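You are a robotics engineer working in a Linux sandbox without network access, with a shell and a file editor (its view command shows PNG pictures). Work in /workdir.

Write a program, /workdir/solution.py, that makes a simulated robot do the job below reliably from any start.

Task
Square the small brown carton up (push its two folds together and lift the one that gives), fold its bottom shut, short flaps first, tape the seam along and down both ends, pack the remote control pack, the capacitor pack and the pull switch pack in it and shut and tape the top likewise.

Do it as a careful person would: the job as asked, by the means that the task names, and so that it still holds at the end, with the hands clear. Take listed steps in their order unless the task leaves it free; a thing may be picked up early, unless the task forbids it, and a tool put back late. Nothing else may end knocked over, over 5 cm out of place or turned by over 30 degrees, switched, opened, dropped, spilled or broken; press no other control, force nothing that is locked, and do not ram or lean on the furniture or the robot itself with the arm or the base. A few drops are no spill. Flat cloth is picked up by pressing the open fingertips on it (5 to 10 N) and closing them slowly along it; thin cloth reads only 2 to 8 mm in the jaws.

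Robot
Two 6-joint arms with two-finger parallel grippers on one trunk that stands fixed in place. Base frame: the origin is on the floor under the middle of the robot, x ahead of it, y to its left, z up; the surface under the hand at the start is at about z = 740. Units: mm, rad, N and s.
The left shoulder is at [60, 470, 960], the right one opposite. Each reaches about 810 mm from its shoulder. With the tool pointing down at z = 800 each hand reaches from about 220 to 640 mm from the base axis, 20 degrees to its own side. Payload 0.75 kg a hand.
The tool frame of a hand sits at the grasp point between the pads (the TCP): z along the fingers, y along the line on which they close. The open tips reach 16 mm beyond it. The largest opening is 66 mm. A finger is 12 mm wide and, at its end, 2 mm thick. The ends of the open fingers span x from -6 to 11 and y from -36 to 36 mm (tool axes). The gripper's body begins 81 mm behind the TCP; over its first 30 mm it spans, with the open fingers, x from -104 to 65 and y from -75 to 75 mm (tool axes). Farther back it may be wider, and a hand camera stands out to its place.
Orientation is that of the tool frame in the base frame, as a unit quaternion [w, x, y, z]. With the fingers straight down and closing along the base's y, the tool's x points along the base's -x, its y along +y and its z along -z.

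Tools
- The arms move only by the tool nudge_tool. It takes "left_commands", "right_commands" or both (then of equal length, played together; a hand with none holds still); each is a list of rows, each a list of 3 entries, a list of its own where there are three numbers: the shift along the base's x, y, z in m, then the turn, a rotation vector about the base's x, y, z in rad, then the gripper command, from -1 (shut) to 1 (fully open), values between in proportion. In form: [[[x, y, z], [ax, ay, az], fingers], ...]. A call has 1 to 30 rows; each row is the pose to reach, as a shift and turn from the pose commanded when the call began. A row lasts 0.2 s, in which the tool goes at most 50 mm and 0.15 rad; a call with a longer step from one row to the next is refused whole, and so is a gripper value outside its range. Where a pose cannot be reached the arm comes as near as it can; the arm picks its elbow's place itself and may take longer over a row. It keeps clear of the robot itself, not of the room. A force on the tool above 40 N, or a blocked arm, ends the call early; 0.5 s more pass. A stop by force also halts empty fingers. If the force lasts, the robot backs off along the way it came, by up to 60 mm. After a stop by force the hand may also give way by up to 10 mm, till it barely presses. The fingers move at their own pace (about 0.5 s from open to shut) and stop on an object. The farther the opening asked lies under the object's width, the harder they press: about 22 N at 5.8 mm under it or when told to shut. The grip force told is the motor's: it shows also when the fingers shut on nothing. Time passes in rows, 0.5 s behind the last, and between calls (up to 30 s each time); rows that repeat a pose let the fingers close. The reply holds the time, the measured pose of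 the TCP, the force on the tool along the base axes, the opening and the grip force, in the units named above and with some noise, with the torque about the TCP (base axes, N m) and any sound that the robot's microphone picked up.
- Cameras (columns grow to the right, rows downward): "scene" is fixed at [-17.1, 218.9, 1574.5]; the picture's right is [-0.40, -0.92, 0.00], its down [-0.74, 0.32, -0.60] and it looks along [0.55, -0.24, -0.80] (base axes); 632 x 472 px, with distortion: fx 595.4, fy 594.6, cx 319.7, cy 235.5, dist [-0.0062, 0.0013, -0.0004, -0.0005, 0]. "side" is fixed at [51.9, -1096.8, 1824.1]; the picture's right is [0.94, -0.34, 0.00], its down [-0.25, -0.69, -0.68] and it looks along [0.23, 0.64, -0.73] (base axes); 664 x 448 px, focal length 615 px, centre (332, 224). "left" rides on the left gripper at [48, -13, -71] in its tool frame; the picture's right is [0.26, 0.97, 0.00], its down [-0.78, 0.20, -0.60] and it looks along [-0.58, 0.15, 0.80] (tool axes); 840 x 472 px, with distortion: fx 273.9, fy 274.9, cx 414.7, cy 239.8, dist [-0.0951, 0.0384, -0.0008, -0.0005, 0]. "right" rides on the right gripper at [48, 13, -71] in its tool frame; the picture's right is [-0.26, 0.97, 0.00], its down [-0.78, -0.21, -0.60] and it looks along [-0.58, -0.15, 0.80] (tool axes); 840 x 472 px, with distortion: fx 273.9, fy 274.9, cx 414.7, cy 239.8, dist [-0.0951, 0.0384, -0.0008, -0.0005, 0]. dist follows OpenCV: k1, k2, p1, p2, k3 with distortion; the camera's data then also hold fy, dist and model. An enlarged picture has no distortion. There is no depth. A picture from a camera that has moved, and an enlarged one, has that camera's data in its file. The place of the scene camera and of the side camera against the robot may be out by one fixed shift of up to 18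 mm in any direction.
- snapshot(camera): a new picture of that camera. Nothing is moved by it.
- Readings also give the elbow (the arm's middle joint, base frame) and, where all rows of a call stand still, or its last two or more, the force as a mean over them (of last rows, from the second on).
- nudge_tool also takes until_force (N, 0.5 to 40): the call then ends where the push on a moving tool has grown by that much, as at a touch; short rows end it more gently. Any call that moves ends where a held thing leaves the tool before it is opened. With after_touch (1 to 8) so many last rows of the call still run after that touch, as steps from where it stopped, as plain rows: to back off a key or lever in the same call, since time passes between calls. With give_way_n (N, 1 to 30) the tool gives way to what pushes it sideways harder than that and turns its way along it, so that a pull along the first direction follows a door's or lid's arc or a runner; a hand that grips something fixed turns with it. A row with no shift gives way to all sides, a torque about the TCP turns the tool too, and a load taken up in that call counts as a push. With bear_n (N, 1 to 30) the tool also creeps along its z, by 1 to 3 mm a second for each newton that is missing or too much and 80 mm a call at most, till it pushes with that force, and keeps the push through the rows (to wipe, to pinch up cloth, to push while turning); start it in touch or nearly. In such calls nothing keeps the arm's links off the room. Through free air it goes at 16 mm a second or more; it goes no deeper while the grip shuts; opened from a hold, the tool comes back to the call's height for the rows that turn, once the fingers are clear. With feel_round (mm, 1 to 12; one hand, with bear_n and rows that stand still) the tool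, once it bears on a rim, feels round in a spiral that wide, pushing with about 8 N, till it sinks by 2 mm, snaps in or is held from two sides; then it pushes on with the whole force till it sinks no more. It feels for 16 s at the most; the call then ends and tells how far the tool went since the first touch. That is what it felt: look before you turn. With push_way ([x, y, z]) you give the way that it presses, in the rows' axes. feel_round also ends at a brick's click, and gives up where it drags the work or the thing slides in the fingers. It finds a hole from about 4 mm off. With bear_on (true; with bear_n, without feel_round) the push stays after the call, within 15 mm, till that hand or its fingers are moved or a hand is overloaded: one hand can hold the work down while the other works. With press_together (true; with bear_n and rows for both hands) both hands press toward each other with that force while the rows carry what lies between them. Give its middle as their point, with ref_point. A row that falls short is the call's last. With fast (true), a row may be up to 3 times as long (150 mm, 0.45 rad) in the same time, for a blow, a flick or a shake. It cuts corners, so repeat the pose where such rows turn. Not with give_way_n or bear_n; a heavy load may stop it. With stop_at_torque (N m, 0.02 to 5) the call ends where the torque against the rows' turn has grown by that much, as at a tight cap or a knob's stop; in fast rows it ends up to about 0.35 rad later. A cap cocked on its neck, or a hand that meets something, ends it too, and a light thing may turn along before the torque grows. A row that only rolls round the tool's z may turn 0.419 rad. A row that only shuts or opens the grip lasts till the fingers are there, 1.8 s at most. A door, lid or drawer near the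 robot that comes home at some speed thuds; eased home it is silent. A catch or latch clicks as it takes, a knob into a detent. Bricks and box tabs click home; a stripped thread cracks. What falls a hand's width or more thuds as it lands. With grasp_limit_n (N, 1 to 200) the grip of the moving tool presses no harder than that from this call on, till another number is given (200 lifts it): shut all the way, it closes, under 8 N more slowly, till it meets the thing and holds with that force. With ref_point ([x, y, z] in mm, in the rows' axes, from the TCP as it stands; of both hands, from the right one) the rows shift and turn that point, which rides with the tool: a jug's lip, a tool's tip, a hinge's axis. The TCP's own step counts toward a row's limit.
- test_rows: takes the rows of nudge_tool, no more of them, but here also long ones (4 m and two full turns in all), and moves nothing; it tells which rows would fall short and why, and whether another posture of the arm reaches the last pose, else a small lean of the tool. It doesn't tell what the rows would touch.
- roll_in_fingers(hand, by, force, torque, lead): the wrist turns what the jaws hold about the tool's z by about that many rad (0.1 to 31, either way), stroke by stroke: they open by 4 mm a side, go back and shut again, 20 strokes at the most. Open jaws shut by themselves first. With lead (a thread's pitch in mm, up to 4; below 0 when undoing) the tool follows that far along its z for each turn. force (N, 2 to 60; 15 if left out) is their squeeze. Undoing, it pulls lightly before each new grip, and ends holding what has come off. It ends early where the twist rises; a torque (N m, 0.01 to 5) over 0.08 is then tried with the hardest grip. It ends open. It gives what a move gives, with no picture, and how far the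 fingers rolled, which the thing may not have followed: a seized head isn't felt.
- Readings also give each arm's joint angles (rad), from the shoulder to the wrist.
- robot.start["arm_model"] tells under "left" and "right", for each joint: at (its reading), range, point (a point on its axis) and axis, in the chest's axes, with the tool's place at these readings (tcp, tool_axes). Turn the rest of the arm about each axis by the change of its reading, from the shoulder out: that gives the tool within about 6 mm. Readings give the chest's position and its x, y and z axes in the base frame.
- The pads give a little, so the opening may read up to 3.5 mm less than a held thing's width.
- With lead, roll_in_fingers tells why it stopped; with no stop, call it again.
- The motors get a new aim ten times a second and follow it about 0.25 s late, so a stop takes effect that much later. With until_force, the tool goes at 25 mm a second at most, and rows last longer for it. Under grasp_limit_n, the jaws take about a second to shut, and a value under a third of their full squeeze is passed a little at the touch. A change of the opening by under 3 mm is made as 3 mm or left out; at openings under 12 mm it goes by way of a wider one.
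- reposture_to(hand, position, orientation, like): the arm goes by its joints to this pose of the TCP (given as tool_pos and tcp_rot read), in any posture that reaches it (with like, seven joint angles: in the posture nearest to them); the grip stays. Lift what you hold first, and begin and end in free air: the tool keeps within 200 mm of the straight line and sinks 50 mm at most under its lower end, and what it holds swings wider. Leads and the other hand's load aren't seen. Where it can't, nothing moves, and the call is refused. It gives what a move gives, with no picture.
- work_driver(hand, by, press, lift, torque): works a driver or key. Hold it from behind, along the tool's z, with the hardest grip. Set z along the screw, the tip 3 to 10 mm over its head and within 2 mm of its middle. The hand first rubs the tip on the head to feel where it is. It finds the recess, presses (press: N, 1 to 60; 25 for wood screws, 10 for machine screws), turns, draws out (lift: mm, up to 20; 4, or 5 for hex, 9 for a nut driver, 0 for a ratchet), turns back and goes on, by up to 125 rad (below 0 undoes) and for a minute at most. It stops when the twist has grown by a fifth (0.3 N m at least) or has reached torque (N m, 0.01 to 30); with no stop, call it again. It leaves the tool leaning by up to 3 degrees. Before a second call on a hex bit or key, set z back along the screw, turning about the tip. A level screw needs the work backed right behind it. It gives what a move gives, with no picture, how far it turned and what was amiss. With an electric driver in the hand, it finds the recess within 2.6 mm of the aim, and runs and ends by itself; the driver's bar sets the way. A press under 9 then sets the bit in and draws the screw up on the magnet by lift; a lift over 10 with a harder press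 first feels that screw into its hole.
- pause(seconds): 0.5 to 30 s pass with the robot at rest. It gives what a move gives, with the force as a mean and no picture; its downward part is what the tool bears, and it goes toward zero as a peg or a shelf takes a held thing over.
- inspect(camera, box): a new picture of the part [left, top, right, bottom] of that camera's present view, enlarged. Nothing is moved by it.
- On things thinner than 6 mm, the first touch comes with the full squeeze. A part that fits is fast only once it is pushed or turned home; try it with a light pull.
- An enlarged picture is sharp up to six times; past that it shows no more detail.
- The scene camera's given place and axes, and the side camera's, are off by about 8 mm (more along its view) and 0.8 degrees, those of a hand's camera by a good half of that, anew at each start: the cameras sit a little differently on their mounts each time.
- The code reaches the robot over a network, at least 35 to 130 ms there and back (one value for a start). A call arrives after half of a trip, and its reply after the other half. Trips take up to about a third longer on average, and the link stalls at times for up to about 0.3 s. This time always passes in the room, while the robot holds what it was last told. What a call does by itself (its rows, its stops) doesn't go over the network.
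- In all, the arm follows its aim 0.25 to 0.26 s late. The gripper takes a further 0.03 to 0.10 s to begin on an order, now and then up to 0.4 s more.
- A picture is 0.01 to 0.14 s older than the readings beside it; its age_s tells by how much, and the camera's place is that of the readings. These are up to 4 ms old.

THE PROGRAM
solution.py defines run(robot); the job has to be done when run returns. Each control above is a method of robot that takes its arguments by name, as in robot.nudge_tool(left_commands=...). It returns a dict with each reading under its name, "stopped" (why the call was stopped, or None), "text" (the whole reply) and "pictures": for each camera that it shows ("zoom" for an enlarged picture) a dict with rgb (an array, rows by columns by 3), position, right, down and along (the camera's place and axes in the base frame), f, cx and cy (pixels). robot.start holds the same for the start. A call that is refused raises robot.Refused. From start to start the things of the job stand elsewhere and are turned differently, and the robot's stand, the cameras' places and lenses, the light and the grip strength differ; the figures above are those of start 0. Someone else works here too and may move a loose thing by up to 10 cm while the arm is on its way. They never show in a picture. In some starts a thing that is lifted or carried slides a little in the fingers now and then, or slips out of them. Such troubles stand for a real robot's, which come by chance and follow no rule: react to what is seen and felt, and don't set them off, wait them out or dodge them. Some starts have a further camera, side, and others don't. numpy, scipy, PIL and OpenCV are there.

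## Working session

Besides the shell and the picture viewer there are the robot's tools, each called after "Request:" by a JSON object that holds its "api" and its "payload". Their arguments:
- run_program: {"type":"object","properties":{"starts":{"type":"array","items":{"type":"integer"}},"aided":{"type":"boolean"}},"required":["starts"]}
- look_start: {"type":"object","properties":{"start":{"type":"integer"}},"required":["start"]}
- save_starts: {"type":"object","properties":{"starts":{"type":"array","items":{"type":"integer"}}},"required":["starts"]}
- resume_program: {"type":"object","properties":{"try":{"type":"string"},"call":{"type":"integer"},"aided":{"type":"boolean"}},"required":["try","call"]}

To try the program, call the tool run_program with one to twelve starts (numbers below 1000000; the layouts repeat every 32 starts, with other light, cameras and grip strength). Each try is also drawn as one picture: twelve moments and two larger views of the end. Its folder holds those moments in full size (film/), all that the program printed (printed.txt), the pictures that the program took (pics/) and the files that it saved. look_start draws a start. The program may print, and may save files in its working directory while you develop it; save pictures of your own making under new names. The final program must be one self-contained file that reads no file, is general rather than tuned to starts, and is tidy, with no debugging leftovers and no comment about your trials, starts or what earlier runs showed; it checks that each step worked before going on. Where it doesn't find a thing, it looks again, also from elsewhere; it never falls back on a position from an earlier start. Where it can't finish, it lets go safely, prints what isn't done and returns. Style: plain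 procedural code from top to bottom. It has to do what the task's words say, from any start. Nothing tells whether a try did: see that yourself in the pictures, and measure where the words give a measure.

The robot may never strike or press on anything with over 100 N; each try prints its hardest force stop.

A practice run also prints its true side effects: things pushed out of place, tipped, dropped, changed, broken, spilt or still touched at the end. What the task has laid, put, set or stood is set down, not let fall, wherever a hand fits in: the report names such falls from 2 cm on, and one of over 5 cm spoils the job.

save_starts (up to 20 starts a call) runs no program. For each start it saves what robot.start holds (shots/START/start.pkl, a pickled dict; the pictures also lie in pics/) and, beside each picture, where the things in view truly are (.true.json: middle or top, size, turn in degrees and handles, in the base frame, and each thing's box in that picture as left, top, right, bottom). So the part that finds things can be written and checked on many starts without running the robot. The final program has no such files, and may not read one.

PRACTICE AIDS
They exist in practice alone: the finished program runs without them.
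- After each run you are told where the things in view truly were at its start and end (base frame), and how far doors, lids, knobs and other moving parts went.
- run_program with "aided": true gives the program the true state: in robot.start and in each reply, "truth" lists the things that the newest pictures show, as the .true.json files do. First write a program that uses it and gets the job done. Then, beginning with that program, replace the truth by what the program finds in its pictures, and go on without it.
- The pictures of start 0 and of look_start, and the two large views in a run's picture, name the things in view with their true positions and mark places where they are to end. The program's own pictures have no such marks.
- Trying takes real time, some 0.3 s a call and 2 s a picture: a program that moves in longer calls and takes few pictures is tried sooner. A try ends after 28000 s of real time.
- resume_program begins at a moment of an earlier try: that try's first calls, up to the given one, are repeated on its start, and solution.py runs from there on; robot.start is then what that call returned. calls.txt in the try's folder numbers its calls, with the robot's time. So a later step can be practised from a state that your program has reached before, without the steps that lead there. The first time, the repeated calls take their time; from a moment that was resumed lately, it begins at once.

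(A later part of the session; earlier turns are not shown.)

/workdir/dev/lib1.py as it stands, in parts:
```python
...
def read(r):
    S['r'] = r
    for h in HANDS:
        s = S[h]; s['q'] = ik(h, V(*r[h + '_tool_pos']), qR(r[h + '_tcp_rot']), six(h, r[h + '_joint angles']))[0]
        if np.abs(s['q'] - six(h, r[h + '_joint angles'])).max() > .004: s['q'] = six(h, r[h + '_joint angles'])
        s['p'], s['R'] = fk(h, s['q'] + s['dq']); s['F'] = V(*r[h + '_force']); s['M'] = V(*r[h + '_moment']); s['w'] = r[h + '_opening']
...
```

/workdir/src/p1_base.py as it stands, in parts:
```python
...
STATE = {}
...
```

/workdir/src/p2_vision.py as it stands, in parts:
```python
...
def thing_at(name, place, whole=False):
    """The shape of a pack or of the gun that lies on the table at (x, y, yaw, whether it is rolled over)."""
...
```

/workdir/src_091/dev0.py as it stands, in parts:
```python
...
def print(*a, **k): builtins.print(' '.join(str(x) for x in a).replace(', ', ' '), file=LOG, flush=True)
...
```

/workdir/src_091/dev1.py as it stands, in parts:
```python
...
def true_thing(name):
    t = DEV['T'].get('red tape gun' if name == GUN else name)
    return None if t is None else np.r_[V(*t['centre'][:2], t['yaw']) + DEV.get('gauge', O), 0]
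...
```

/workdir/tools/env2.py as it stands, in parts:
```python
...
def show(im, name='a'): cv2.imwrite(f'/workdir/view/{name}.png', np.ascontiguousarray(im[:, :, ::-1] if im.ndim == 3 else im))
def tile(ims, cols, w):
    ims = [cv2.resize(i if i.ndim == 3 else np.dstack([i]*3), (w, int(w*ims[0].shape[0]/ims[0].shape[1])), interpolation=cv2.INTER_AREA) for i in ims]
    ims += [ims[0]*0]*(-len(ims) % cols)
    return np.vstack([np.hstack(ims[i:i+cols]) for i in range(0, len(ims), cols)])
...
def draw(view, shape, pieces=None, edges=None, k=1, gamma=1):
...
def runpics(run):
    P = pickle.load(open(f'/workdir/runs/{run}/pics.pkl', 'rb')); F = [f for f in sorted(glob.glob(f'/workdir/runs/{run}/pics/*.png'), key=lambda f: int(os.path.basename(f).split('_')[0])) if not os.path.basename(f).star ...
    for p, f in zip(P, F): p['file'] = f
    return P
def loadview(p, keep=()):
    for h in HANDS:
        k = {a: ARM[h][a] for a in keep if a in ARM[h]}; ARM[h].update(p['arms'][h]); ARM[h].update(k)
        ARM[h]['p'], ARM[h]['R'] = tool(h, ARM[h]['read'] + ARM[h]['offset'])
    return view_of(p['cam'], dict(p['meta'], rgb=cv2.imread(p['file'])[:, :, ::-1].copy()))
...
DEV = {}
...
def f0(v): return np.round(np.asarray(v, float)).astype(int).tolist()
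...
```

```bash
cd /workdir && cat src/p4_tape.py
```

```text
# ---------------------------------------------------------------- the tape gun

ROLLER = V(139.5, -47.5, 0)    # in the gun's axes
GUN_WEIGHT = 3.4
STAND = blocks(((-26, 0, 735), 0, (200, 600, 98)))
HELD_GUN = blocks(((-90, -16.5, 0), 0, (63, 10, 15)), *[((35, 9, 0), by, (53.8, 7.1, 24)) for by in range(0, 180, 15)])


def gun_in_hand(swung, grasp):
    """The gun's middle and axes in the tool's axes, hanging by that angle from a grasp point on its handle."""
    axes = np.array([[cosd(swung), 0, sind(swung)], [0, -1, 0], [sind(swung), 0, -cosd(swung)]]).T
    return -axes @ grasp, axes


def carry_gun(middle, axes):
    STATE['gun'] = middle, axes
    ARM['left'].update(push_at=middle + axes @ ROLLER, load=GUN_WEIGHT, load_at=middle + axes @ V(25, 0, -5))


def gun_pose(roller, way, forward_by):
    """The left hand's pose with the roller at a point, the nose down and the handle leaning along `way`."""
    middle, axes = STATE['gun']
    nose, axle = -Z * cosd(forward_by) - way * sind(forward_by), np.cross(Z, way)
    gun = np.column_stack([nose, np.cross(axle, nose), axle])
    R = gun @ axes.T
    return roller - gun @ ROLLER - R @ middle, R


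def gun_grasp(place, up=0):
    nose = heading(place[2])
    side = np.cross(Z, nose)
    return V(*place[:2], TABLE + 23 + up) - nose * 43 - side * 16.5, frame(-Z, -side)


def held_gun_outline(view, shape):
    """The handle's and the roll's outline, and the near rim of the roll's face."""
    block, local, _ = outline(view, shape, 10)
    rim = [[heading(a + by) * r + (125, 25.5, 24) for by, r in ((-5, 54), (5, 54), (0, 53))] for a in range(120, 225, 10)]
    return np.r_[block, [0] * len(rim)], np.vstack([local, rim]), np.arange(len(block) + len(rim)) < len(block)


def see_gun_in_hand():
    """Finds how the gun hangs in the left hand: how far swung, where gripped, how twisted and pried."""
    def hanging(x):
        middle, axes = gun_in_hand(x[0], V(x[1], -17, x[2]))
        askew = rotvec(axes @ np.radians([x[3], 0, x[4]]))
        return askew @ middle, askew @ axes

    def model(x, view):
        middle, axes = hanging(x)
        return moved(HELD_GUN, arm['R'] @ axes, O, arm['p'] + arm['R'] @ middle)

    def fit(guess):
        return refine([view], model, V(*guess, 0), V(.8, 6, 4, 1.5, .3), V(1, -1, 0), (24, 12, 6, 3), held_gun_outline)
    arm, view = ARM['left'], dict(snapshot('left'), hidden=False)
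    guesses = (48, -52, -13, -1), (48, -40, -10, -1), (48, -62, -15, -1), (41, -50, 10, -1), (48, -50, -12, -8)
    x, met, _ = max(map(fit, guesses), key=lambda result: result[1])
    if met < .3 or x[2] > 3:
        raise RuntimeError('the tape gun does not hang in the hand as it should')
    carry_gun(*hanging(x))


def take_gun():
    """Takes the gun by its handle, lightly at first, so that it swings nose down against the hand."""
    for attempt in range(4):
        place = find_thing(GUN, STATE['things'][GUN], 130)
        if place[3]:
            STATE['gun_astray'] = True
            break
        swing('left', *gun_grasp(place, 150), .6)
        go('left', gun_grasp(place, 70))
        settle('left')
        seen = fit_thing(GUN, [snapshot('left')], place, 20, 0)
        if seen is None or norm(seen - place) > 8:
            shift('left', Z * 150)
            continue
        go('left', gun_grasp(seen), step=12)
        settle('left')
        set_grip('left', -1, 2, grasp_limit_n=13)
        if not 12 < ARM['left']['opening'] < 29:
            set_grip('left', .6)
            shift('left', Z * 200)
            continue
        STATE.setdefault('gun_home', seen)
        STATE['gun'] = gun_in_hand(0, V(-42, -16.5, -7))
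        shift('left', Z * 135, step=12)
        set_grip('left', -1, 3, grasp_limit_n=200)
        shift('left', Z * 100, step=20)
        see_gun_in_hand()
        go('left', gun_pose(V(400, 330, 900), Y, 0), by_joints=True)
        return
    raise RuntimeError('the tape gun could not be taken')


def put_gun_back():
    """Sets the gun's nose on the table where it lay and lowers the handle about it."""
    def handle(angle, up=0):
        return nose_tip + Z * up + turn(np.cross(Z, nose), angle) @ (Z * 21 - nose * 195), R
    place = STATE['gun_home']
    nose, R = heading(place[2]), gun_grasp(place)[1]
    nose_tip = gun_grasp(place, -22)[0] + nose * 190
    arm, beside = ARM['left'], gun_pose(V(400, 330, 930), Y, 0)
    roller = arm['aim_p'] + arm['aim_R'] @ arm['push_at']
    if roller[1] < 290:
        clear = STATE['carton']['middle'][2] + 145
        go('left', (*drawn_in('left', arm['aim_p'] + Z * max(0, clear - roller[2]), arm['aim_R']), None, O), step=15)
        go('left', gun_pose(V(370, 280, max(clear, 930)), Y, 0), by_joints=True)
    go('left', (*beside, None, O), by_joints=True)
    go('left', handle(45, 60), by_joints=True)
    go('left', handle(45, 10), step=12)
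    ARM['left'].update(push_at=O, load=1.5)
    go('left', handle(45), handle(39), handle(29), step=8, grasp_limit_n=13)
    ARM['left'].update(load=0)
    go('left', handle(20), handle(10), handle(0), step=8, dwell=1)
    set_grip('left', .5, 2, grasp_limit_n=200)
    del STATE['gun']
    STATE['things'][GUN] = place.copy()
    shift('left', Z * 150)


def gun_is_home():
    """Whether the gun lies where it belongs; one that has slipped from the hand is sought."""
    if STATE.get('gun_astray'):
        place, home = find_thing(GUN, STATE['things'][GUN], 220), STATE['gun_home']
        STATE['gun_astray'] = place[3] or norm(place[:2] - home[:2]) > 35 or abs(wrap(place[2] - home[2])) > 18
    return not STATE.get('gun_astray')


def handle_end(place, behind, roll, by, aside=0, raised=0, up=0):
    """A grasp across the handle, `behind` the gun's middle, with the handle raised about the nose by an angle.

    The hand leans `by` toward the nose and `aside` across it.
    """
    nose, length = heading(place[2]), behind + 150
    point = V(*place[:2], TABLE + 21 + up) + nose * 150 + np.cross(Z, nose) * 16.5 * (2 * place[3] - 1)
    point = point + length * (Z * sind(raised) - nose * cosd(raised)) - Z * 17 * sind(raised)
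    return point, turn(nose, aside) @ lean(nose, by, roll)


def slide_gun(place):
    """Slides the gun out into the open under a fingertip."""
    way = np.r_[np.clip((320, 340) - place[:2], -80, 80), 0]
    R = lean(X, np.interp(place[0], (350, 600), (0, 25)))
    p = V(*place[:2], TABLE + 55 + 4 * place[3]) + heading(place[2]) * 20 - R @ TIP
    swing('left', *drawn_in('left', p + Z * 150, R), -1)
    go('left', (p + Z * 15,))
    settle('left')
    expect()
    go('left', (p,), (p, None, None, -Z * 10), step=5, dwell=1)
    go('left', (p + way, None, None, unit(way) * 4 - Z * 10), step=10, dwell=1)
    shift('left', Z * 150)


def fetch_gun(carton):
    """Raises a gun that lies amiss by its handle's end, lightly gripped so that it hangs, and lays it down at home.

    It goes down with its nose trailing, for the roller would run off sideways under a push.
    """
    def merit(grasp):
        p, R = handle_end(place, *grasp)
        laid_down = handle_end(home, grasp[0], grasp[1] + 180 * place[3], 0)
        if not (within_reach('left', p, R) and within_reach('left', *laid_down)):
            return -np.inf
        room = min(clearance(hand_points(p - R[:, 2] * back, R, .3), others) for back in (0, 40, 80))
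        return min(room, 14) - (abs(grasp[0] - 100) + abs(grasp[2]) + 2 * abs(grasp[3])) / 12

    def raising(by, up=0):
        return drawn_in('left', *handle_end(place, behind, roll, by / 3, 0, by, up))

    def trailing(by, up=4):
        beyond, up = home + np.r_[heading(home[2]) * 1.3 * by, 0], up + 9 * place[3]
        return drawn_in('left', *handle_end(beyond, behind + by / 2, roll + 180 * place[3], .65 * by, 0, by, up))
    place, home = STATE['things'][GUN], STATE['gun_home']
    others = obstacles(GUN) + [carton['shape'], STAND]
    grasp = behind, roll, _, _ = max(grid((85, 100, 115), (0, 180), (-30, -15, 0, 15), (-28, -14, 0, 14, 28)), key=merit)
    if merit(grasp) < 2:
        slide_gun(place)
        return
    p, R = handle_end(place, *grasp)
    swing('left', *drawn_in('left', p + Z * 170 - R[:, 2] * 70, R), .3)
    go('left', (p - R[:, 2] * 60,))
    settle('left')
    go('left', (p,), step=12)
    settle('left')
    set_grip('left', -1, 2, grasp_limit_n=13)
    expect()
    if not 12 < ARM['left']['opening'] < 34:
        raise RuntimeError('the fingers missed the tape gun')
    ARM['left'].update(load=GUN_WEIGHT / 2, load_at=O)
    go('left', (p + Z * 25,), *map(raising, range(15, 76, 15)), step=15, by_joints=True)
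    ARM['left'].update(load=GUN_WEIGHT)
    go('left', raising(75, 60), step=15, grasp_limit_n=200)
    go('left', trailing(70, 30), step=20, by_joints=True)
    ARM['left'].update(load=GUN_WEIGHT / 4)
    STATE['things'][GUN] = home.copy()
    go('left', *map(trailing, range(70, -1, -10)), step=12, dwell=1, by_joints=True)
    ARM['left'].update(load=0)
    set_grip('left', .3, 2)
    shift('left', Z * 150)


def pressing_pose(carton, along, across, up, press=0, forward=0, turned=38, by=25):
    """The open right hand over the carton's top."""
    R = lean(rz(turned) @ carton['along'], by, 180)
    tip = carton['middle'] + carton['along'] * along + carton['across'] * across + Z * (57 + up)
    return tip - R @ TIP, R, 1, carton['along'] * forward - Z * press


def roller_pose(seam, along, up, forward_by, push=0, press=0):
    """The left hand's waypoint with the roller at a place in the carton's axes, set right by what was found amiss.

    It allows for the soft wrist, which lets the roller drift aside, and for the arm's reach.
    """
    drift = np.interp(along, (-126, -100, 60, 100, 125), (np.interp(up, (4, 50, 82), (0, -3.5, -6)), -4, -2, 2, 3))
    point = seam['middle'] + rz(seam['yaw']) @ (V(along, -drift, up) + seam['amiss'])
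    while forward_by > 60 and not within_reach('left', *gun_pose(point - Z * 3, seam['along'], forward_by)):
        forward_by -= 1
    return (*gun_pose(point, seam['along'], forward_by), None, seam['along'] * push - Z * press)


def roller_place(seam):
    return (ARM['left']['p'] + ARM['left']['R'] @ ARM['left']['push_at'] - seam['middle']) @ rz(seam['yaw'])


def roll(seam, *stations, step=8, dwell=0):
    go('left', *[roller_pose(seam, *station) for station in stations], step=step, dwell=dwell)


def tape_near_end(seam, held):
    """Rolls the tape up the near end. It rips where it is laid; if it doesn't, the roller tries a little aside."""
    def against(*stations, step=8):
        both(*[(roller_pose(seam, along, up, 0, push), holding_pose(held, 0, 20, max(0, push - 1.5)))
               for along, up, push in stations], step=step, dwell=1)
    amiss, aside, low = seam['amiss'], seam['amiss'][1], 13 if seam['kind'][1] else 6
    roll(seam, (-145, low, 0), step=20)
    settle('left')
    for push, more in ((6, 0), (7, 8), (7, -8), (9, 0)):
        STATE['heard'], amiss[:2] = '', (0, aside + more)
        against((-140, low, 0), (-128, low, 0), (-126, low, 5))
        amiss[0] = np.clip(roller_place(seam)[0] + 126, -10, 12)
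        against((-126, low, push), (-126, 28, push), (-126, 50, push), step=6)
        if 'rip' in STATE['heard']:
            against((-126, 70, 5), (-125, 82, 3))
            amiss[0] = 0
            return
        against((-142, 45, 0), (-142, low, 0), step=12)
    raise RuntimeError('the tape did not stick')


def tape_along(seam, held):
    """Rolls the tape along the seam; the right hand makes way and then presses down behind the roller."""
    roll(seam, (-108, 80, 3, 1), (-102, 68, 4, 1, 5), (-85, 66, 4, 2, 7))
    if roller_place(seam)[0] < -92:
        roll(seam, (-95, 82, 4, 1), (-85, 68, 4, 1, 5), (-75, 66, 4, 2, 7))
    if roller_place(seam)[0] < -92:
        raise RuntimeError('the roller did not get onto the flaps')
    go('right', holding_pose(held, 25), pressing_pose(seam, 80, -120, 90, turned=25, by=42), step=15)
    roll(seam, (-40, 66, 12, 2, 6), (0, 66, 15, 2, 6), (40, 66, 20, 2, 6), (75, 66, 30, 2, 6))
    go('right', pressing_pose(seam, 60, -140, 90, turned=25, by=42), pressing_pose(seam, -70, -120, 60, by=30),
       *[pressing_pose(seam, -80, -20, up, press) for up, press in ((25, 0), (0, 0), (0, 20))], step=20)


def tape_far_end(seam):
    """Rolls on till the roller drops over the edge, then down the far end, and tips the blade onto the tape.

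    The gun lies nearly level for it, so that the wall does not pry it out of the fingers.
    """
    def against(up, forward_by, push, press=0, step=4):
        seam['amiss'][0] = roller_place(seam)[0] - 125
        both((roller_pose(seam, 125, up, forward_by, -push, press), pressing_pose(seam, -80, -20, 0, 20, .8 * push)),
             step=step, dwell=1)
    level = 81 if seam['kind'][1] else 86
    roll(seam, (84, 66, 50, 2, 6), (92, 64, level, 2, 5), dwell=1)
    top = roller_place(seam)[2]
    for along in range(104, 141, 6):
        roll(seam, (along, top, level, 0, 4.5 if along < 108 else 3), step=4, dwell=1)
        if roller_place(seam)[2] < top - 6:
            break
    roll(seam, (roller_place(seam)[0] + 5, 48, level, 0, 2), step=4, dwell=1)
    for up, push in ((45, 3), (36, 4.5), (24, 5), (12, 5)):
        against(up, level, push, 1.5)
        seam['amiss'][1] -= .7
    STATE['heard'] = ''
    for forward_by in (55, 44, 38, 32, 26):
        if 'snap' not in STATE['heard']:
            against(16, forward_by, 5, step=8)


def run_tape(carton, held, aside):
    """Rolls the tape up the near end, along the seam and down the far end, and cuts it there.

    `held` is the carton as it stood when the right hand took over its flaps.
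    """
    seam = dict(carton, amiss=V(0, aside, 0))
    way = gun_pose(V(295, 200, carton['middle'][2] + 100), heading(55), 0), roller_pose(seam, -130, 100, 3)
    go('left', *[drawn_in('left', *pose[:2]) for pose in (*way, roller_pose(seam, -150, 65, 3))])
    see_gun_in_hand()
    tape_near_end(seam, held)
    tape_along(seam, held)
    tape_far_end(seam)
    roll(seam, (165, 30, 30), (175, 80, 30), step=15)
    go('right', pressing_pose(carton, -80, -20, 0), pressing_pose(carton, -80, -20, 25), step=12)
    withdraw(60, 50)


def is_taped(carton):
    """Whether the flaps are shut and the tape runs along the seam and down both ends."""
    if carton['flaps'].min() < 70:
        return False
    c, t = carton['middle'], carton['along']
    views = [look_from(h, V(*(c + SIDE[h] * (t * 250 + carton['across'] * 80))[:2], 1070).clip(230 * X - 999 * Y),
                       c + SIDE[h] * t * 80, Z) for h in HANDS]
    seam = taped_points(sum(views, []), carton, c + Z * 54 + np.linspace(-100, 100, 11)[:, None] * t)
    ends = [taped_points(view, carton, c + SIDE[h] * t * 113.5 + V(40, 30, 22, 10)[:, None] * Z)
            for h, view in zip(HANDS, views) if view]
    return len(ends) == 2 and seam.sum() >= 9 and np.all(ends)


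# ---------------------------------------------------------------- packing

# For each pack: its place in the carton (along, across) and how hard it may be gripped.
PACKING = {'remote control pack': (25, -32, 14), 'capacitor pack': (60, 33, 11), 'pull switch pack': (-37, 33, 11)}


def pack_grasp(name, place, h, by, outward, skew, off):
    """A grasp across a pack, `off` from its middle, the hand leaning `by` along it and `outward` across it."""
    toward = heading(place[2] % 180)
    askew = rz(SIDE[h] * skew) @ toward
    R = turn(askew, -outward) @ lean(-SIDE[h] * askew, by)
    height = max(size_of(name, place)[2] - 24, 9 + 33 * sind(outward) * cosd(by))
    return V(*place[:2], TABLE + height) + SIDE[h] * toward * off - R @ TIP, R


def pack_release(name, carton, h, off):
    along, across, _ = PACKING[name]
    t = -SIDE[h] * carton['along']
    R = turn(carton['along'], 12 * np.sign(across)) @ lean(t, 22)
    return carton['middle'] + t * (along - off - 6) + carton['across'] * across + Z * .75 * (PACKS[name][2] - 38), R


def best_grasp(name, carton):
    """The merit and the figures of the grasp on a pack that is best within reach and clear of all else."""
    others, options = obstacles(name) + [carton['shape']], []
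    offs = {'remote control pack': (10, 22, 34), 'capacitor pack': (12,), 'pull switch pack': (-20,)}[name]
    for h in HANDS if name == 'remote control pack' else ('right',):
        for by, outward, skew, off in grid((22, 30, 37), (0, 7, 13), (0, 12), offs):
            p, R = pack_grasp(name, STATE['things'][name], h, by, outward, skew, off)
            reach = max(wrist_reach(h, *pose) for pose in ((p, R), (p + Z * 60, R), pack_release(name, carton, h, off)))
            options.append((12 - max(0, reach - 572) / 2 - (by + 2 * outward + skew + off - offs[0] - 22) / 10,
                            h, by, outward, skew, off))
    best = (-np.inf,)
    for merit, *grasp in sorted(options, reverse=True):
        if merit > best[0]:
            p, R = pack_grasp(name, STATE['things'][name], *grasp)
            room = min(clearance(hand_points(p + d, R), others) for d in (O, Z * 30, Z * 60, R @ Z * -35, R @ Z * -80))
            best = max(best, (merit - max(0, 12 - room), *grasp))
    return best


def packing_place(name, carton):
    """Where the carton, its long flaps spread, leaves most room to take a pack; where it stands, if that will do."""
    def merit(place):
        spread = carton_at(*place, 90, (-77, 0, -77, 0), *carton['kind'])
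        return best_grasp(name, spread)[0] - 2 * (not is_at(carton, place)) - norm(place[:2] - (335, 10)) / 60
    xs = [max(x, STATE['edge'] + 70) for x in (300, 330)]
    return max([*grid(xs, np.arange(-50, 71, 30), [90]), V(*carton['fit'][:2], 90)], key=merit)


def is_packed(name, carton):
    """Whether a pack is in the carton. One that is neither there nor known on the table is sought."""
    if name in STATE['things']:
        return False
    for aside in (-60, -130):
        views = look_from('right', V(carton['middle'][0], carton['middle'][1] + aside, 1120), carton['middle'], Z + Y)
        if any(shows_pack(view, carton, name) for view in views):
            return True
    place = find_thing(name, V(*STATE['last_held'][:2], 90, 0), 170)
    if np.all(np.abs((V(*place[:2], 0) - carton['middle']) @ rz(carton['yaw']))[:2] < (LONG / 2, WIDE / 2)):
        del STATE['things'][name]
    return name not in STATE['things']


def pack(name, carton):
    """Takes a pack from the table and sets it into the carton."""
    _, h, *grasp = best_grasp(name, carton)
    place = STATE['things'][name]
    p, R = pack_grasp(name, place, h, *grasp)
    above = drawn_in(h, p + Z * 170 - R[:, 2] * 70, R)
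    swing(h, *above, 1)
    go(h, (p - R[:, 2] * 80,))
    settle(h)
    seen = fit_thing(name, [snapshot(h)], place, 20, 30, (0, 1))
    if seen is None or norm(seen - place) > 14:
        go(h, above)
        park(h)
        find_thing(name, place, 130)
        return
    STATE['things'][name], width = seen, size_of(name, seen)[1]
    p, R = pack_grasp(name, seen, h, *grasp)
    go(h, (p - R[:, 2] * 45, R))
    settle(h)
    for back in (12, 0):
        go(h, (p - R[:, 2] * back,), step=12)
        if ARM[h]['force'][2] > 10:
            raise RuntimeError('the fingers came down on the ' + name)
    settle(h)
    set_grip(h, -1, 2, grasp_limit_n=PACKING[name][2])
    if abs(ARM[h]['opening'] - width) > 8:
        raise RuntimeError('the fingers missed the ' + name)
    del STATE['things'][name]
    STATE['pack'] = h, p, R, width
    q, Q = pack_release(name, carton, h, grasp[3])
    shift(h, Z * 60, step=12)
    go(h, drawn_in(h, V(p[0] - 30, p[1] + SIDE[h] * 10, 965), R), drawn_in(h, q + Z * 185, Q), (q + Z * 70,), step=22)
    settle(h)
    expect(carton)
    go(h, (q,), step=10)
    let_go_of_pack()
    go(h, (q + Z * 70,), drawn_in(h, q + Z * 165, Q), step=20)


def let_go_of_pack():
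    h, _, _, width = STATE.pop('pack')
    STATE['last_held'] = ARM[h]['p']
    set_grip(h, (width + 7) / 33 - 1, 2)
```

```bash
cd /workdir && cat src/p5_job.py src/dev1.py src/x3.py tools/b.sh; ls; ls tools
```

```text
# ---------------------------------------------------------------- the job

def free_hands():
    """Lets go of the carton, puts back what the hands carry and takes them up and away."""
    def rise(h, to):
        p, R = ARM[h]['aim_p'], ARM[h]['aim_R']
        go(h, drawn_in(h, p - R[:, 2] * 25, R), drawn_in(h, p + V(0, SIDE[h] * 40, np.clip(to - p[2], 0, 220)), R), step=15)
    for h in HANDS:
        hold_still(h)
    if 'gun' in STATE and ARM['left']['opening'] < 8:
        STATE['things'][GUN], STATE['gun_astray'] = V(*ARM['left']['p'][:2], 0, 0), True
        ARM['left'].update(push_at=O, load=0)
        del STATE['gun']
    if 'pack' in STATE:
        h, p, R, width = STATE['pack']
        if ARM[h]['opening'] > width - 10:
            rise(h, 980)
            go(h, drawn_in(h, V(*p[:2], 965), R), (p + Z * 60,), (p,), step=12)
        let_go_of_pack()
    for h in HANDS:
        if h == 'right' or 'gun' not in STATE:
            if ARM[h]['opening'] > 1 or ARM[h]['p'][2] > TABLE + 100:
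                set_grip(h, min(1, (ARM[h]['opening'] + 20) / 33 - 1))
        rise(h, 1060)
    if 'gun' in STATE:
        put_gun_back()


def back_off():
    """Frees the hands after a trouble, even if more troubles come on the way."""
    for attempt in range(3):
        try:
            return free_hands()
        except STATE['troubles'] as trouble:
            print('While freeing the hands: %s' % trouble)
            expect()
    raise RuntimeError('could not free the hands')


def work_till(done, act, what, tries=4):
    """Acts on the carton, looking at it after each attempt, till `done` holds for it."""
    for attempt in range(tries):
        carton = see_carton()
        if done(carton):
            return
        try:
            act(carton, attempt)
        except STATE['troubles'] as trouble:
            print('While trying to %s: %s' % (what, trouble))
            expect()
            back_off()
    if not done(see_carton()):
        raise RuntimeError('could not ' + what)


def bring_to(place, means, within=15, turned=6):
    work_till(lambda carton: is_at(carton, place, within, turned), lambda carton, attempt: means(carton, place),
              'move the carton')


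def square_up():
    place = V(*turning_place(), 90)
    bring_to(place + V(0, OPENING_SHIFT, 0), slide_flat, 12, 5)
    work_till(lambda carton: abs(carton['square'] - 90) < 12, open_carton, 'square the carton up', 6)


def stand_on_end():
    def tip_up(carton, attempt):
        quarter_turn(carton, 0, 90, 0, 0, 20, carton_at(*carton['fit'][:4], standing=True))
    work_till(lambda carton: carton['kind'][0], tip_up, 'stand the carton on end')


def tidy_gun():
    work_till(lambda carton: gun_is_home(), lambda carton, attempt: fetch_gun(carton), 'put the tape gun back', 5)


def shut_and_tape():
    def tape(carton, attempt):
        tidy_gun()
        carton = see_carton()
        if not is_at(carton, place, 14, 5):
            shove(carton, place)
            carton = see_carton()
        fold_long_flaps(carton)
        shut = see_carton(['left'])
        expect(altered(shut, slice(4, 8), 90), altered(shut, LONG_FLAPS, 50))
        take_gun()
        run_tape(shut, carton, (0, -4, 4)[attempt % 3])
        put_gun_back()
    place = taping_place(see_carton())
    bring_to(place, drag, 10, 3.5)
    work_till(lambda carton: carton['fit'][SHORT_FLAPS].min() > 77, fold_short_flaps, 'fold the short flaps')
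    work_till(is_taped, tape, 'tape the seam', 6)
    tidy_gun()


def turn_over():
    def tip_over(carton, attempt):
        x, y, yaw, square = carton['fit'][:4]
        if carton['kind'][0]:
            quarter_turn(carton, 90, 0, 90, 0, 20, carton_at(x, y, yaw, square, (90,) * 4))
        else:
            quarter_turn(carton, 0, -90, 90, 30, 25, carton_at(x, y, yaw, 180 - square, standing=True, other_end=90))
    bring_to(V(*turning_place(), 90), shove, 15, 7)
    work_till(lambda carton: carton['kind'] == (True, 90), tip_over, 'turn the carton over', 6)


def pack_all():
    def spread(carton, attempt):
        place = V(362, np.clip(carton['fit'][1], -40, 40), 90)
        if is_at(carton, place, 12):
            spread_long_flaps(carton)
        else:
            drag(carton, place)

    def pack_it(carton, attempt):
        place = packing_place(name, carton)
        if is_at(carton, place):
            pack(name, carton)
        else:
            drag(carton, place)
    work_till(lambda carton: carton['fit'][LONG_FLAPS].max() < -62, spread, 'spread the long flaps', 6)
    for name in PACKS:
        work_till(lambda carton: is_packed(name, carton), pack_it, 'pack the ' + name, 9)


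JOB = [('square the carton up', square_up), ('stand it on end', stand_on_end), ('shut and tape its bottom', shut_and_tape),
       ('turn it over', turn_over), ('pack the three packs', pack_all), ('shut and tape its top', shut_and_tape)]


def run(robot):
    begin(robot)
    STATE['troubles'] = RuntimeError, ValueError, robot.Refused
    for h in HANDS:
        view_of(h, robot.start['pictures'][h])
    left_to_do = list(JOB)
    try:
        if not any(survey() for _ in range(3)):
            raise RuntimeError('the flat carton is not to be seen')
        while left_to_do:
            left_to_do[0][1]()
            del left_to_do[0]
    except Exception as trouble:
        print('Stopped: %s. Not done: %s.' % (trouble, ', '.join(what for what, _ in left_to_do)))
    for attempt in range(2):
        try:
            if left_to_do or attempt:
                back_off()
            for h in HANDS:
                park(h)
            return
        except STATE['troubles'] as trouble:
            print('While taking the hands away: %s' % trouble)
# ---- dev: truth logs, marks at each step, truth as a fallback for vision
def _c(n): return V(*DEV['T'][n]['centre'])
def true_carton(T=None, seen=None, gauge=None):
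    T = T or DEV['T']; c = lambda n: V(*T[n]['centre'])
    try: a, b, f, k = c('c left wall'), c('c right wall'), c('c'), c('c back wall')
    except KeyError: return None
    mid = (a + b + f + k) / 4; t = a - b; t *= np.sign(t[1] + .3*t[0]); yaw = np.degrees(np.arctan2(t[1], t[0])); v = k - f
    w = V(*T['c left wall']['axis']); standing = abs(w[2]) > .7
    if standing: sq = (np.degrees(np.arctan2(v[1], v[0])) - yaw) % 180
    else: sq = np.degrees(np.arctan2(abs(v[2]), -np.sign(v[2]) * v @ unit(t)))
    if not standing and abs(v[2]) < 20: sq = T['c left wall']['now']
    up = Z if standing else -np.cross(unit(t), Z); ends = {}
    for e in ('top', 'bottom'):
        fl = {n: T[n] for n in T if n.startswith('c ') and n.endswith(e)}
        ends[bool((np.mean([V(*x['pivot']) for x in fl.values()], 0) - mid) @ up > 0)] = fl
    if len(ends) < 2: return None
    other = np.mean([x['now'] for x in ends[False].values()])
    m = carton_at(*mid[:2], yaw, sq, (0,)*4, standing, 90 if other > 45 else 0); hinge = m['shape'][0][0::3]
    flaps = [0]*4
    for n, x in ends[True].items(): flaps[norm(hinge - c({'left': 'c left wall', 'right': 'c right wall', 'front': 'c', 'back': 'c back wall'}[n.split()[1]]), axis=1).argmin()] = x['now']
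    g = DEV.get('gauge', O) if gauge is None else gauge
    out = carton_like(m, np.r_[mid[:2] + g[:2], yaw + g[2], sq, flaps]); out['dz'] = mid[2] - m['middle'][2]; out['other'] = [round(x['now']) for x in ends[False].values()]
    return out
def true_thing(name):
    t = DEV['T'].get('red tape gun' if name == GUN else name)
    return None if t is None else np.r_[V(*t['centre'][:2], t['yaw']) + DEV.get('gauge', O), 0]
def true_gun():
    t = DEV['T']['red tape gun']; s = ARM['left']; c = V(*t['centre']); d = V(*t['handles'][0]) - c
    R0 = s['R'] @ gun_in_hand(40, O)[1]
    def res(w):
        R = rotvec(w) @ R0
        return np.r_[R @ V(-93.6, -16.5, 0) - d, 2*(np.degrees(np.arccos(np.clip(R[2, 2], -1, 1))) - t['tilt']), 80*np.cross(R[:, 0], heading(t['yaw']))[2], .5*w]
    R = rotvec(least_squares(res, V(.01, .01, .01)).x) @ R0
    return s['R'].T @ (c + DEV.get('gauge', O) * (1, 1, 0) - s['p']), s['R'].T @ R
def gun_words(m, g): return 'beta %.0f pry %.1f lean %.1f tcp %s roller %s' % (np.degrees(np.arctan2(g[2, 0], -g[2, 2])), np.degrees(np.arcsin(g[1, 0])), np.degrees(np.arcsin(g[1, 2])), f1(-g.T @ m), f0(m + g @ ROLLER))
_survey = survey
def survey():
    ok = _survey()
    if ok and DEV['T']:
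        t = true_carton(gauge=O) or STATE['carton']; DEV['gauge'] = STATE['carton']['fit'][:3] - t['fit'][:3]
        print('survey', f0(STATE['carton']['fit'][:3]), 'gauge', f1(DEV['gauge']), 'edge', STATE['edge'], *[f0(wrap(p - true_thing(n), 180)) for n, p in STATE['things'].items() if true_thing(n) is not None])
    return ok
_see_carton, _fit_carton = see_carton, fit_carton
TRUST = False
def fit_carton(views, guesses):
    c, met = _fit_carton(views, guesses); DEV['met'] = met
    if met <= .6: print('    poor look', f0(c['fit']), round(met, 2))
    return c, met
def see_carton(hands=HANDS):
    new = bool(STATE['guesses']); DEV['tag'] = 'carton'; c = _see_carton(hands); DEV['tag'] = None
    if new:
        t = true_carton() if DEV['T'] else None
        print('    carton', f0(c['fit']), 'm%.2f' % DEV['met'], *(['| off', f0(c['fit'] - t['fit']), 'dz', round(t['dz'])] if t and (np.any(np.abs(c['fit'] - t['fit']) > V(5, 5, 3, 4, 9, 9, 9, 9)) or abs(t['dz']) > 4) else []))
    return c
_see_gun = see_gun_in_hand
def see_gun_in_hand():
    DEV['tag'] = 'gun'; _see_gun(); DEV['tag'] = None
    m, g = STATE['gun']; t = true_gun() if 'red tape gun' in DEV['seen'] else None
    print('    gun', round(np.degrees(np.arctan2(g[2, 0], -g[2, 2]))), f0(-g.T @ m), *(['off', f0((m + g @ ROLLER - t[0] - t[1] @ ROLLER) @ g)] if t else []))
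_taped_points = taped_points
def taped_points(views, carton, points):
    r = _taped_points(views, carton, points)
    if len(points) > 5: print('    seam', r.sum())
    else: print('    end', '+-'[int((points[0] - carton['middle']) @ carton['along'] < 0)], ''.join('.#'[int(x)] for x in _taped_points(views, carton, points[0] + (7 - np.arange(14) * 5)[:, None] * Z)))
    return r
_shows_pack = shows_pack
def shows_pack(view, carton, name):
    r = _shows_pack(view, carton, name); t = DEV['T'].get(name)
    print('    in carton', r, *([f0((V(*t['centre']) - carton['middle']) @ rz(carton['yaw']))] if t else [])); return r
TRACE = open('trace.txt', 'w'); _call1 = call
def call(name, **k):
    import sys
    r = _call1(name, **k); f = sys._getframe(1); where = ''
    while f and not where:
        if f.f_code.co_name == DEV.get('step') or f.f_code.co_name.startswith('tape_'): where = '%s+%d' % (f.f_code.co_name[:12], f.f_lineno - f.f_code.co_firstlineno)
        f = f.f_back
    if where and name != 'snapshot':
        t = true_carton() if DEV['T'] else None; s = '%d %d %s' % (DEV['n'], DEV['clock'], where)
        for h in HANDS:
            if h + '_commands' in k or k.get('hand') == h or name == 'pause': s += ' %s%s F%s w%.0f' % (h[0], f0(ARM[h]['p']), f0(ARM[h]['force']), ARM[h]['opening'])
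        if t: s += ' c%s z%d' % (f0(t['fit']), round(t['middle'][2] + t['dz']))
        if 'gun' in STATE and 'red tape gun' in DEV['seen'] and t:
            m, g = true_gun(); s += ' rol%s b%.0f' % (f0((ARM['left']['p'] + ARM['left']['R'] @ (m + g @ ROLLER) - t['middle']) @ rz(t['yaw'])), np.degrees(np.arctan2(g[2, 0], -g[2, 2])))
            P = lambda p, R: f0((p + R @ ARM['left']['push_at'] - t['middle']) @ rz(t['yaw']))
            s += ' pry%.1f mod%s aim%s' % (np.degrees(np.arcsin(g[1, 0])), P(ARM['left']['p'], ARM['left']['R']), P(ARM['left']['aim_p'], ARM['left']['aim_R']))
        if DEV.get('step') == 'fetch_gun' and 'red tape gun' in DEV['seen']: g = DEV['T']['red tape gun']; s += ' GUN%s y%d t%d' % (f0(g['centre']), g['yaw'], g['tilt'])
        s += ' '.join(l[6:] for l in r['text'].split('\n') if l.startswith('heard'))
        builtins.print(s.replace(', ', ' '), file=TRACE, flush=True)
    return r
def _wrap(name):
    f = globals()[name]
    def g(*a, **k):
        DEV['k'] = DEV.get('k', 0) + 1; n = '%02d' % DEV['k']
        pickle.dump((ARM, {k: v for k, v in STATE.items() if k not in ('robot', 'troubles')}, {k: v for k, v in DEV.items() if k != 'pics'}), open(n + '.pkl', 'wb'))
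        print(n, name, 'call', DEV['n'], 't', round(DEV['clock']), *[f0(x) if isinstance(x, np.ndarray) else x for x in a if isinstance(x, (np.ndarray, str, int))])
        DEV['step'] = name
        try: return f(*a, **k)
        finally: dump()
    globals()[name] = g
for _n in 'slide_flat open_carton quarter_turn shove drag fold_short_flaps spread_long_flaps fold_long_flaps take_gun run_tape put_gun_back fetch_gun pack back_off'.split(): _wrap(_n)
_run = run
def run_from(robot, f, first, last=6, before=None):
    resume(robot, f); STATE['troubles'] = RuntimeError, robot.Refused; DEV['k'] -= 1
    try:
        if before: before()
        for what, step in JOB[first:last]: step()
    except STATE['troubles'] as e: print('Stopped:', e); back_off()
    for h in HANDS: park(h)
def run(robot):
    import traceback
    try: main(robot)
    except Exception: print(traceback.format_exc())
    print('END call', DEV['n'], 't', round(DEV['clock']), 'real', round(time.time() - DEV['t0'])); dump()
def main(robot): _run(robot)
def main(robot):
    def once():
        run_tape(STATE['carton'], STATE['carton'], 0)
        put_gun_back()
        is_taped(see_carton())
    run_from(robot, '088_start42/08.pkl', 6, 6, once)
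#!/bin/bash
# b.sh files... : dev build = src/p*.py + dev0 + files
cd /workdir; cat src/p[0-9]_*.py src/dev0.py "$@" > solution.py; python3 -m py_compile solution.py && echo ok
__pycache__
dev
pics
runs
shots
solution.py
src
src_079
src_091
start0
tools
view
b.sh
body.py
brief.sh
dall.sh
dry.py
dry2.py
env.py
env2.py
evalc.py
evalg.py
evalp.py
evals.py
far.py
last.sh
lat.py
lat2.py
logs.sh
mk.sh
mont.py
res.sh
sub.py
summ.py
tr.sh
```

```bash
cd /workdir && cat src/dev0.py tools/env2.py tools/evalp.py tools/brief.sh; ls runs | tail -20; cat runs/093_start51/log.txt | tail -60
```

```text
# ---- dev hooks (not in the final program)
import builtins, pickle, time, copy
LOG = open('log.txt', 'w')
def print(*a, **k): builtins.print(' '.join(str(x) for x in a).replace(', ', ' '), file=LOG, flush=True)
DEV = dict(n=0, T={}, seen=[], pics=[], clock=0, t0=time.time())
def _short(n): return n.replace('small brown carton', 'c').replace(' flap', '')
def _truth(r):
    if 'truth' in r:
        for t in r['truth']: DEV['T'][_short(t['name'])] = t
        DEV['seen'] = [_short(t['name']) for t in r['truth']]
    if 'clock' in r: DEV['clock'] = r['clock']
_call = call
def call(name, **k):
    r = _call(name, **k); DEV['n'] += 1; _truth(r)
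    if r.get('stopped'): print('   STOP', DEV['n'], str(r['stopped'])[:100])
    for l in r['text'].split('\n'):
        if l.startswith('heard') and l.replace('rip', '').replace('snap', '').strip(', ') != 'heard:': print('   ', DEV['n'], l)
    if name in ('snapshot', 'inspect'):
        pic = next(iter(r['pictures'].values()))
        DEV['pics'].append(dict(n=DEV['n'], cam=k['camera'], meta={a: b for a, b in pic.items() if a != 'rgb'}, arms=copy.deepcopy(ARM), T=dict(DEV['T']), seen=DEV['seen'], tag=DEV.get('tag'), step=DEV.get('step'), gauge=DEV.get('gauge'), state=copy.deepcopy({a: b for a, b in STATE.items() if a not in ('robot', 'views', 'troubles')})))
    return r
def dump(): pickle.dump(DEV['pics'], open('pics.pkl', 'wb'))
def mark(name):
    pickle.dump((ARM, {k: v for k, v in STATE.items() if k != 'robot'}, {k: v for k, v in DEV.items() if k != 'pics'}), open(name + '.pkl', 'wb')); dump()
    print('MARK', name, 'call', DEV['n'], 't', round(DEV['clock']), 'real', round(time.time() - DEV['t0']))
def resume(robot, f):
    a, s, d = pickle.load(open('/workdir/runs/' + f, 'rb'))
    for h in HANDS: ARM[h].update(a[h])
    STATE.update(s, robot=robot); DEV.update(d, t0=time.time())
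    if 'left_tool_pos' in robot.start: take_readings(robot.start)
def f0(v): return np.round(np.asarray(v, float)).astype(int).tolist()
def f1(v): return np.round(np.asarray(v, float), 1).tolist()
import os, sys, pickle, glob, json
os.chdir('/workdir')
for _f in sorted(glob.glob('/workdir/src/p[0-9]_*.py')): exec(compile(open(_f).read(), _f, 'exec'))
np.set_printoptions(precision=2, suppress=True, linewidth=200)
def short(n): return n.replace('small brown carton', 'c').replace(' flap', '')
def shot(s):
    d = pickle.load(open(f'/workdir/shots/{s}/start.pkl', 'rb')); T = {}
    for f in glob.glob(f'/workdir/shots/{s}/pics/*.true.json'):
        for t in json.load(open(f))['things']: T[short(t['name'])] = t
    return d, T
def show(im, name='a'): cv2.imwrite(f'/workdir/view/{name}.png', np.ascontiguousarray(im[:, :, ::-1] if im.ndim == 3 else im))
def tile(ims, cols, w):
    ims = [cv2.resize(i if i.ndim == 3 else np.dstack([i]*3), (w, int(w*ims[0].shape[0]/ims[0].shape[1])), interpolation=cv2.INTER_AREA) for i in ims]
    ims += [ims[0]*0]*(-len(ims) % cols)
    return np.vstack([np.hstack(ims[i:i+cols]) for i in range(0, len(ims), cols)])
class Fake:
    def __init__(s, d): s.start = d
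def setarms(d):
    STATE.clear(); STATE.update(heard='')
    for arm in ARM.values():
        arm.clear(); arm.update(offset=np.zeros(6), holds=[], grip=1.0, push_at=O, load=0.0, load_at=O)
    take_readings(d)
    for h in HANDS: set_aim(h, ARM[h]['read'])
def draw(view, shape, pieces=None, edges=None, k=1, gamma=1):
    im = (255*(view['rgb']/255.)**gamma).astype(np.uint8); im[view['hidden']] = im[view['hidden']]//2 + np.uint8([0,0,70])
    im = cv2.resize(im, None, fx=k, fy=k, interpolation=cv2.INTER_CUBIC)
    if shape is not None:
        if pieces is None: pieces = outline(view, shape)
        a, b, n = piece_pixels(view, shape, pieces); q = lambda p: tuple(int(v) for v in np.clip((p*k+(k-1)/2)*16, -1e5, 1e5))
        for s, e, o in zip(a, b, pieces[2]): cv2.line(im, q(s), q(s*.3+e*.7), (0,0,255) if o else (0,200,0), 1, cv2.LINE_AA, 4)
        if edges:
            for p in edges['pixel']: cv2.circle(im, q(p), 24, (255,0,255), -1, cv2.LINE_AA, 4)
    return im
def runpics(run):
    P = pickle.load(open(f'/workdir/runs/{run}/pics.pkl', 'rb')); F = [f for f in sorted(glob.glob(f'/workdir/runs/{run}/pics/*.png'), key=lambda f: int(os.path.basename(f).split('_')[0])) if not os.path.basename(f).startswith('000_')]
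    for p, f in zip(P, F): p['file'] = f
    return P
def loadview(p, keep=()):
    for h in HANDS:
        k = {a: ARM[h][a] for a in keep if a in ARM[h]}; ARM[h].update(p['arms'][h]); ARM[h].update(k)
        ARM[h]['p'], ARM[h]['R'] = tool(h, ARM[h]['read'] + ARM[h]['offset'])
    return view_of(p['cam'], dict(p['meta'], rgb=cv2.imread(p['file'])[:, :, ::-1].copy()))
def flat_truth(T):
    if 'c left wall' in T and 'c right wall' in T:
        a, b = V(*T['c left wall']['centre']), V(*T['c right wall']['centre'])
        return V(*((a+b)/2)[:2], np.degrees(np.arctan2(*(a-b)[1::-1])))
    y = T['c inside']['yaw']; return V(*(V(*T['c left wall']['centre']) + heading(y)*110)[:2], y+180)
DEV = {}
_d = open('/workdir/src/dev1.py').read(); exec(_d[:_d.index('_survey = survey')])
def looks(run):
    """groups of carton pictures: (views' records, truth, guesses)"""
    out = []
    for p in runpics(run):
        if p['tag'] != 'carton': continue
        if out and p['n'] - out[-1][-1]['n'] <= 3 and p['cam'] != out[-1][-1]['cam'] and len(out[-1]) < 2: out[-1].append(p)
        else: out.append([p])
    return out
def truth_of(g): return true_carton(g[-1]['T'], gauge=g[-1]['gauge'] if g[-1]['gauge'] is not None else O)
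def views_of(g):
    STATE.update(g[-1]['state']); return [loadview(p) for p in g]
def f0(v): return np.round(np.asarray(v, float)).astype(int).tolist()
def f1(v): return np.round(np.asarray(v, float), 1).tolist()
exec(open('/workdir/tools/env2.py').read())
import re
def closelooks(runs):
    for run in runs:
        names={}; log=open(f'runs/{run}/log.txt').read()
        marks=[(int(m[1]),m[2]) for m in re.finditer(r'^\d+ pack call (\d+) t \d+ (.*)$',log,re.M)]
        P=runpics(run)
        for c,name in marks:
            p=next((p for p in P if p['n']>c and p['n']<=c+5),None)
            if p and p['step']=='pack' and p['tag'] is None: yield run,name,p
if __name__=='__main__':
    runs=[os.path.basename(r) for a in sys.argv[1:] for r in sorted(glob.glob(f'runs/{a}*'))]
    _cs=coloured_spot
    def coloured_spot(*a): r=_cs(*a); DEV['st']=r[1]; return r
    _refine=refine
    def refine(*a,**k):
        r=_refine(*a,**k); DEV['met']=r[1]; DEV['x']=r[0]; return r
    last=None
    for run,name,p in closelooks(runs):
        STATE.update(p['state']); v=loadview(p); DEV.update(T=p['T'],gauge=p['gauge']); pl=np.r_[STATE['things'][name][:3],0]
        if (run,name)==last: continue
        last=run,name
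        r=fit_thing(name,[v],pl,20,10); t=true_thing(name)
        print(run,p['n'],name[:4],'prior err',f0(wrap(pl-t,180)[:3]),'fit err',f0(wrap(DEV['x']-t[:3],180)),'met %.2f st %.2f'%(DEV['met'],DEV['st']))
#!/bin/bash
# brief.sh run: compact logs
cd /workdir; for R in runs/$1_*; do echo "== $R"; cat $R/log.txt | grep -v "^    carton.*m0.[0-9]*$" | sed -E 's/^([0-9]+) ([a-z_]+) call ([0-9]+) t [0-9]+.*/\2@\3/; s/^ +/ /; s/slide_flat/sl/; s/open_carton/op/; s/quarter_turn/q/; s/fold_short_flaps/sh/; s/fold_long_flaps/lo/; s/take_gun/tk/; s/run_tape/tp/; s/put_gun_back/pb/; s/spread_long_flaps/sp/' | tr '\n' ' ' | cut -c1-${W:-1800}; echo; done
089_start42
090_start42
091_start50
091_start53
091_start54
091_start74
091_start80
091_start87
092_start32
092_start34
092_start37
092_start38
092_start50
092_start53
093_start38
093_start43
093_start46
093_start47
093_start49
093_start51
    carton [339 22 42 88 -1 -2 -2 -3] m0.84
05 fold_short_flaps call 109 t 205 0
    carton [338 22 40 86 -1 84 -2 83] m0.84
06 fold_long_flaps call 126 t 252
    carton [339 18 41 90 84 90 90 90] m0.83
07 take_gun call 141 t 281
    gun 48 [-54 -17 -14] off [1 2 -4]
08 run_tape call 157 t 312 0
    gun 48 [-54 -17 -14] off [4 3 -1]
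09 put_gun_back call 184 t 371
    carton [338 21 40 90 89 90 86 90] m0.74
    seam 11
    end + ############..
    end - ###########...
10 shove call 203 t 407 [356 -20 90]
    carton [351 -20 90 89 88 90 87 90] m0.85
11 quarter_turn call 211 t 424 90 0 90 0 20
    carton [354 -19 90 91 89 90 88 90] m0.89
12 quarter_turn call 228 t 458 0 -90 90 30 25
    carton [355 -20 90 90 2 -1 0 -2] m0.84
13 spread_long_flaps call 245 t 491
    carton [356 -17 94 90 -78 -1 -72 0] m0.84
14 drag call 261 t 523 [330 10 90]
    carton [331 10 90 90 -80 -2 -73 -1] m0.88
15 pack call 278 t 547 remote control pack
    carton [337 9 91 90 -78 -2 -72 -1] m0.86
    in carton True [25 -25 -30]
16 pack call 301 t 580 capacitor pack
17 pack call 311 t 595 capacitor pack
18 pack call 321 t 610 capacitor pack
While trying to pack the capacitor pack: the right arm cannot reach [ 675. -228.  951.]
19 back_off call 322 t 613
    carton [337 9 91 90 -78 -2 -73 -1] m0.87
20 pack call 332 t 624 capacitor pack
While trying to pack the capacitor pack: the right arm cannot reach [ 675. -228.  951.]
21 back_off call 333 t 627
    carton [337 8 91 90 -79 -2 -73 -1] m0.87
22 pack call 343 t 637 capacitor pack
While trying to pack the capacitor pack: the right arm cannot reach [ 675. -228.  951.]
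23 back_off call 344 t 640
    carton [337 9 91 90 -78 -2 -73 -1] m0.88
24 pack call 354 t 651 capacitor pack
While trying to pack the capacitor pack: the right arm cannot reach [ 675. -228.  951.]
25 back_off call 355 t 654
    carton [337 9 91 90 -79 -2 -73 -1] m0.88
26 pack call 365 t 664 capacitor pack
While trying to pack the capacitor pack: the right arm cannot reach [ 675. -228.  951.]
27 back_off call 366 t 667
    carton [337 9 91 90 -79 -2 -73 -1] m0.88
28 pack call 376 t 677 capacitor pack
While trying to pack the capacitor pack: the right arm cannot reach [ 675. -228.  951.]
29 back_off call 377 t 680
    carton [337 9 91 90 -79 -2 -73 -1] m0.87
30 pack call 387 t 691 capacitor pack
While trying to pack the capacitor pack: the right arm cannot reach [ 675. -228.  951.]
31 back_off call 388 t 694
    carton [337 9 91 90 -78 -2 -73 -1] m0.90
Stopped: could not pack the capacitor pack. Not done: pack the three packs shut and tape its top.
32 back_off call 398 t 704
END call 406 t 713 real 821
```

```bash
cd /workdir && cat > /tmp/a.py <<'EOF'
exec(open('/workdir/tools/env2.py').read())
P=[p for p in runpics('093_start51') if 301<p['n']<=321]
ims=[]
name='capacitor pack'
for p in P:
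    STATE.update(p['state']); v=loadview(p); DEV.update(T=p['T'],gauge=p['gauge'])
    t=true_thing(name)
    print(p['n'],p['cam'],f0(STATE['things'][name]),f0(t), p['T'][name]['size'], p['T'][name].get('tilt'))
    im=draw(v,thing_at(name,t),k=1)
    ims.append(im)
show(tile(ims,2,840))
EOF
python3 /tmp/a.py
```

```text
305 right [631, -248, 98, 0] [628, -250, -82, 0] [75.0, 52.0, 38.0] 0
309 right [631, -248, 98, 0] [628, -250, -82, 0] [75.0, 52.0, 38.0] 0
311 right [631, -248, 98, 0] [628, -250, -82, 0] [75.0, 52.0, 38.0] 0
315 right [629, -251, 101, 0] [628, -250, -82, 0] [75.0, 52.0, 38.0] 0
319 right [629, -251, 101, 0] [628, -250, -82, 0] [75.0, 52.0, 38.0] 0
321 right [629, -251, 101, 0] [628, -250, -82, 0] [75.0, 52.0, 38.0] 0
```

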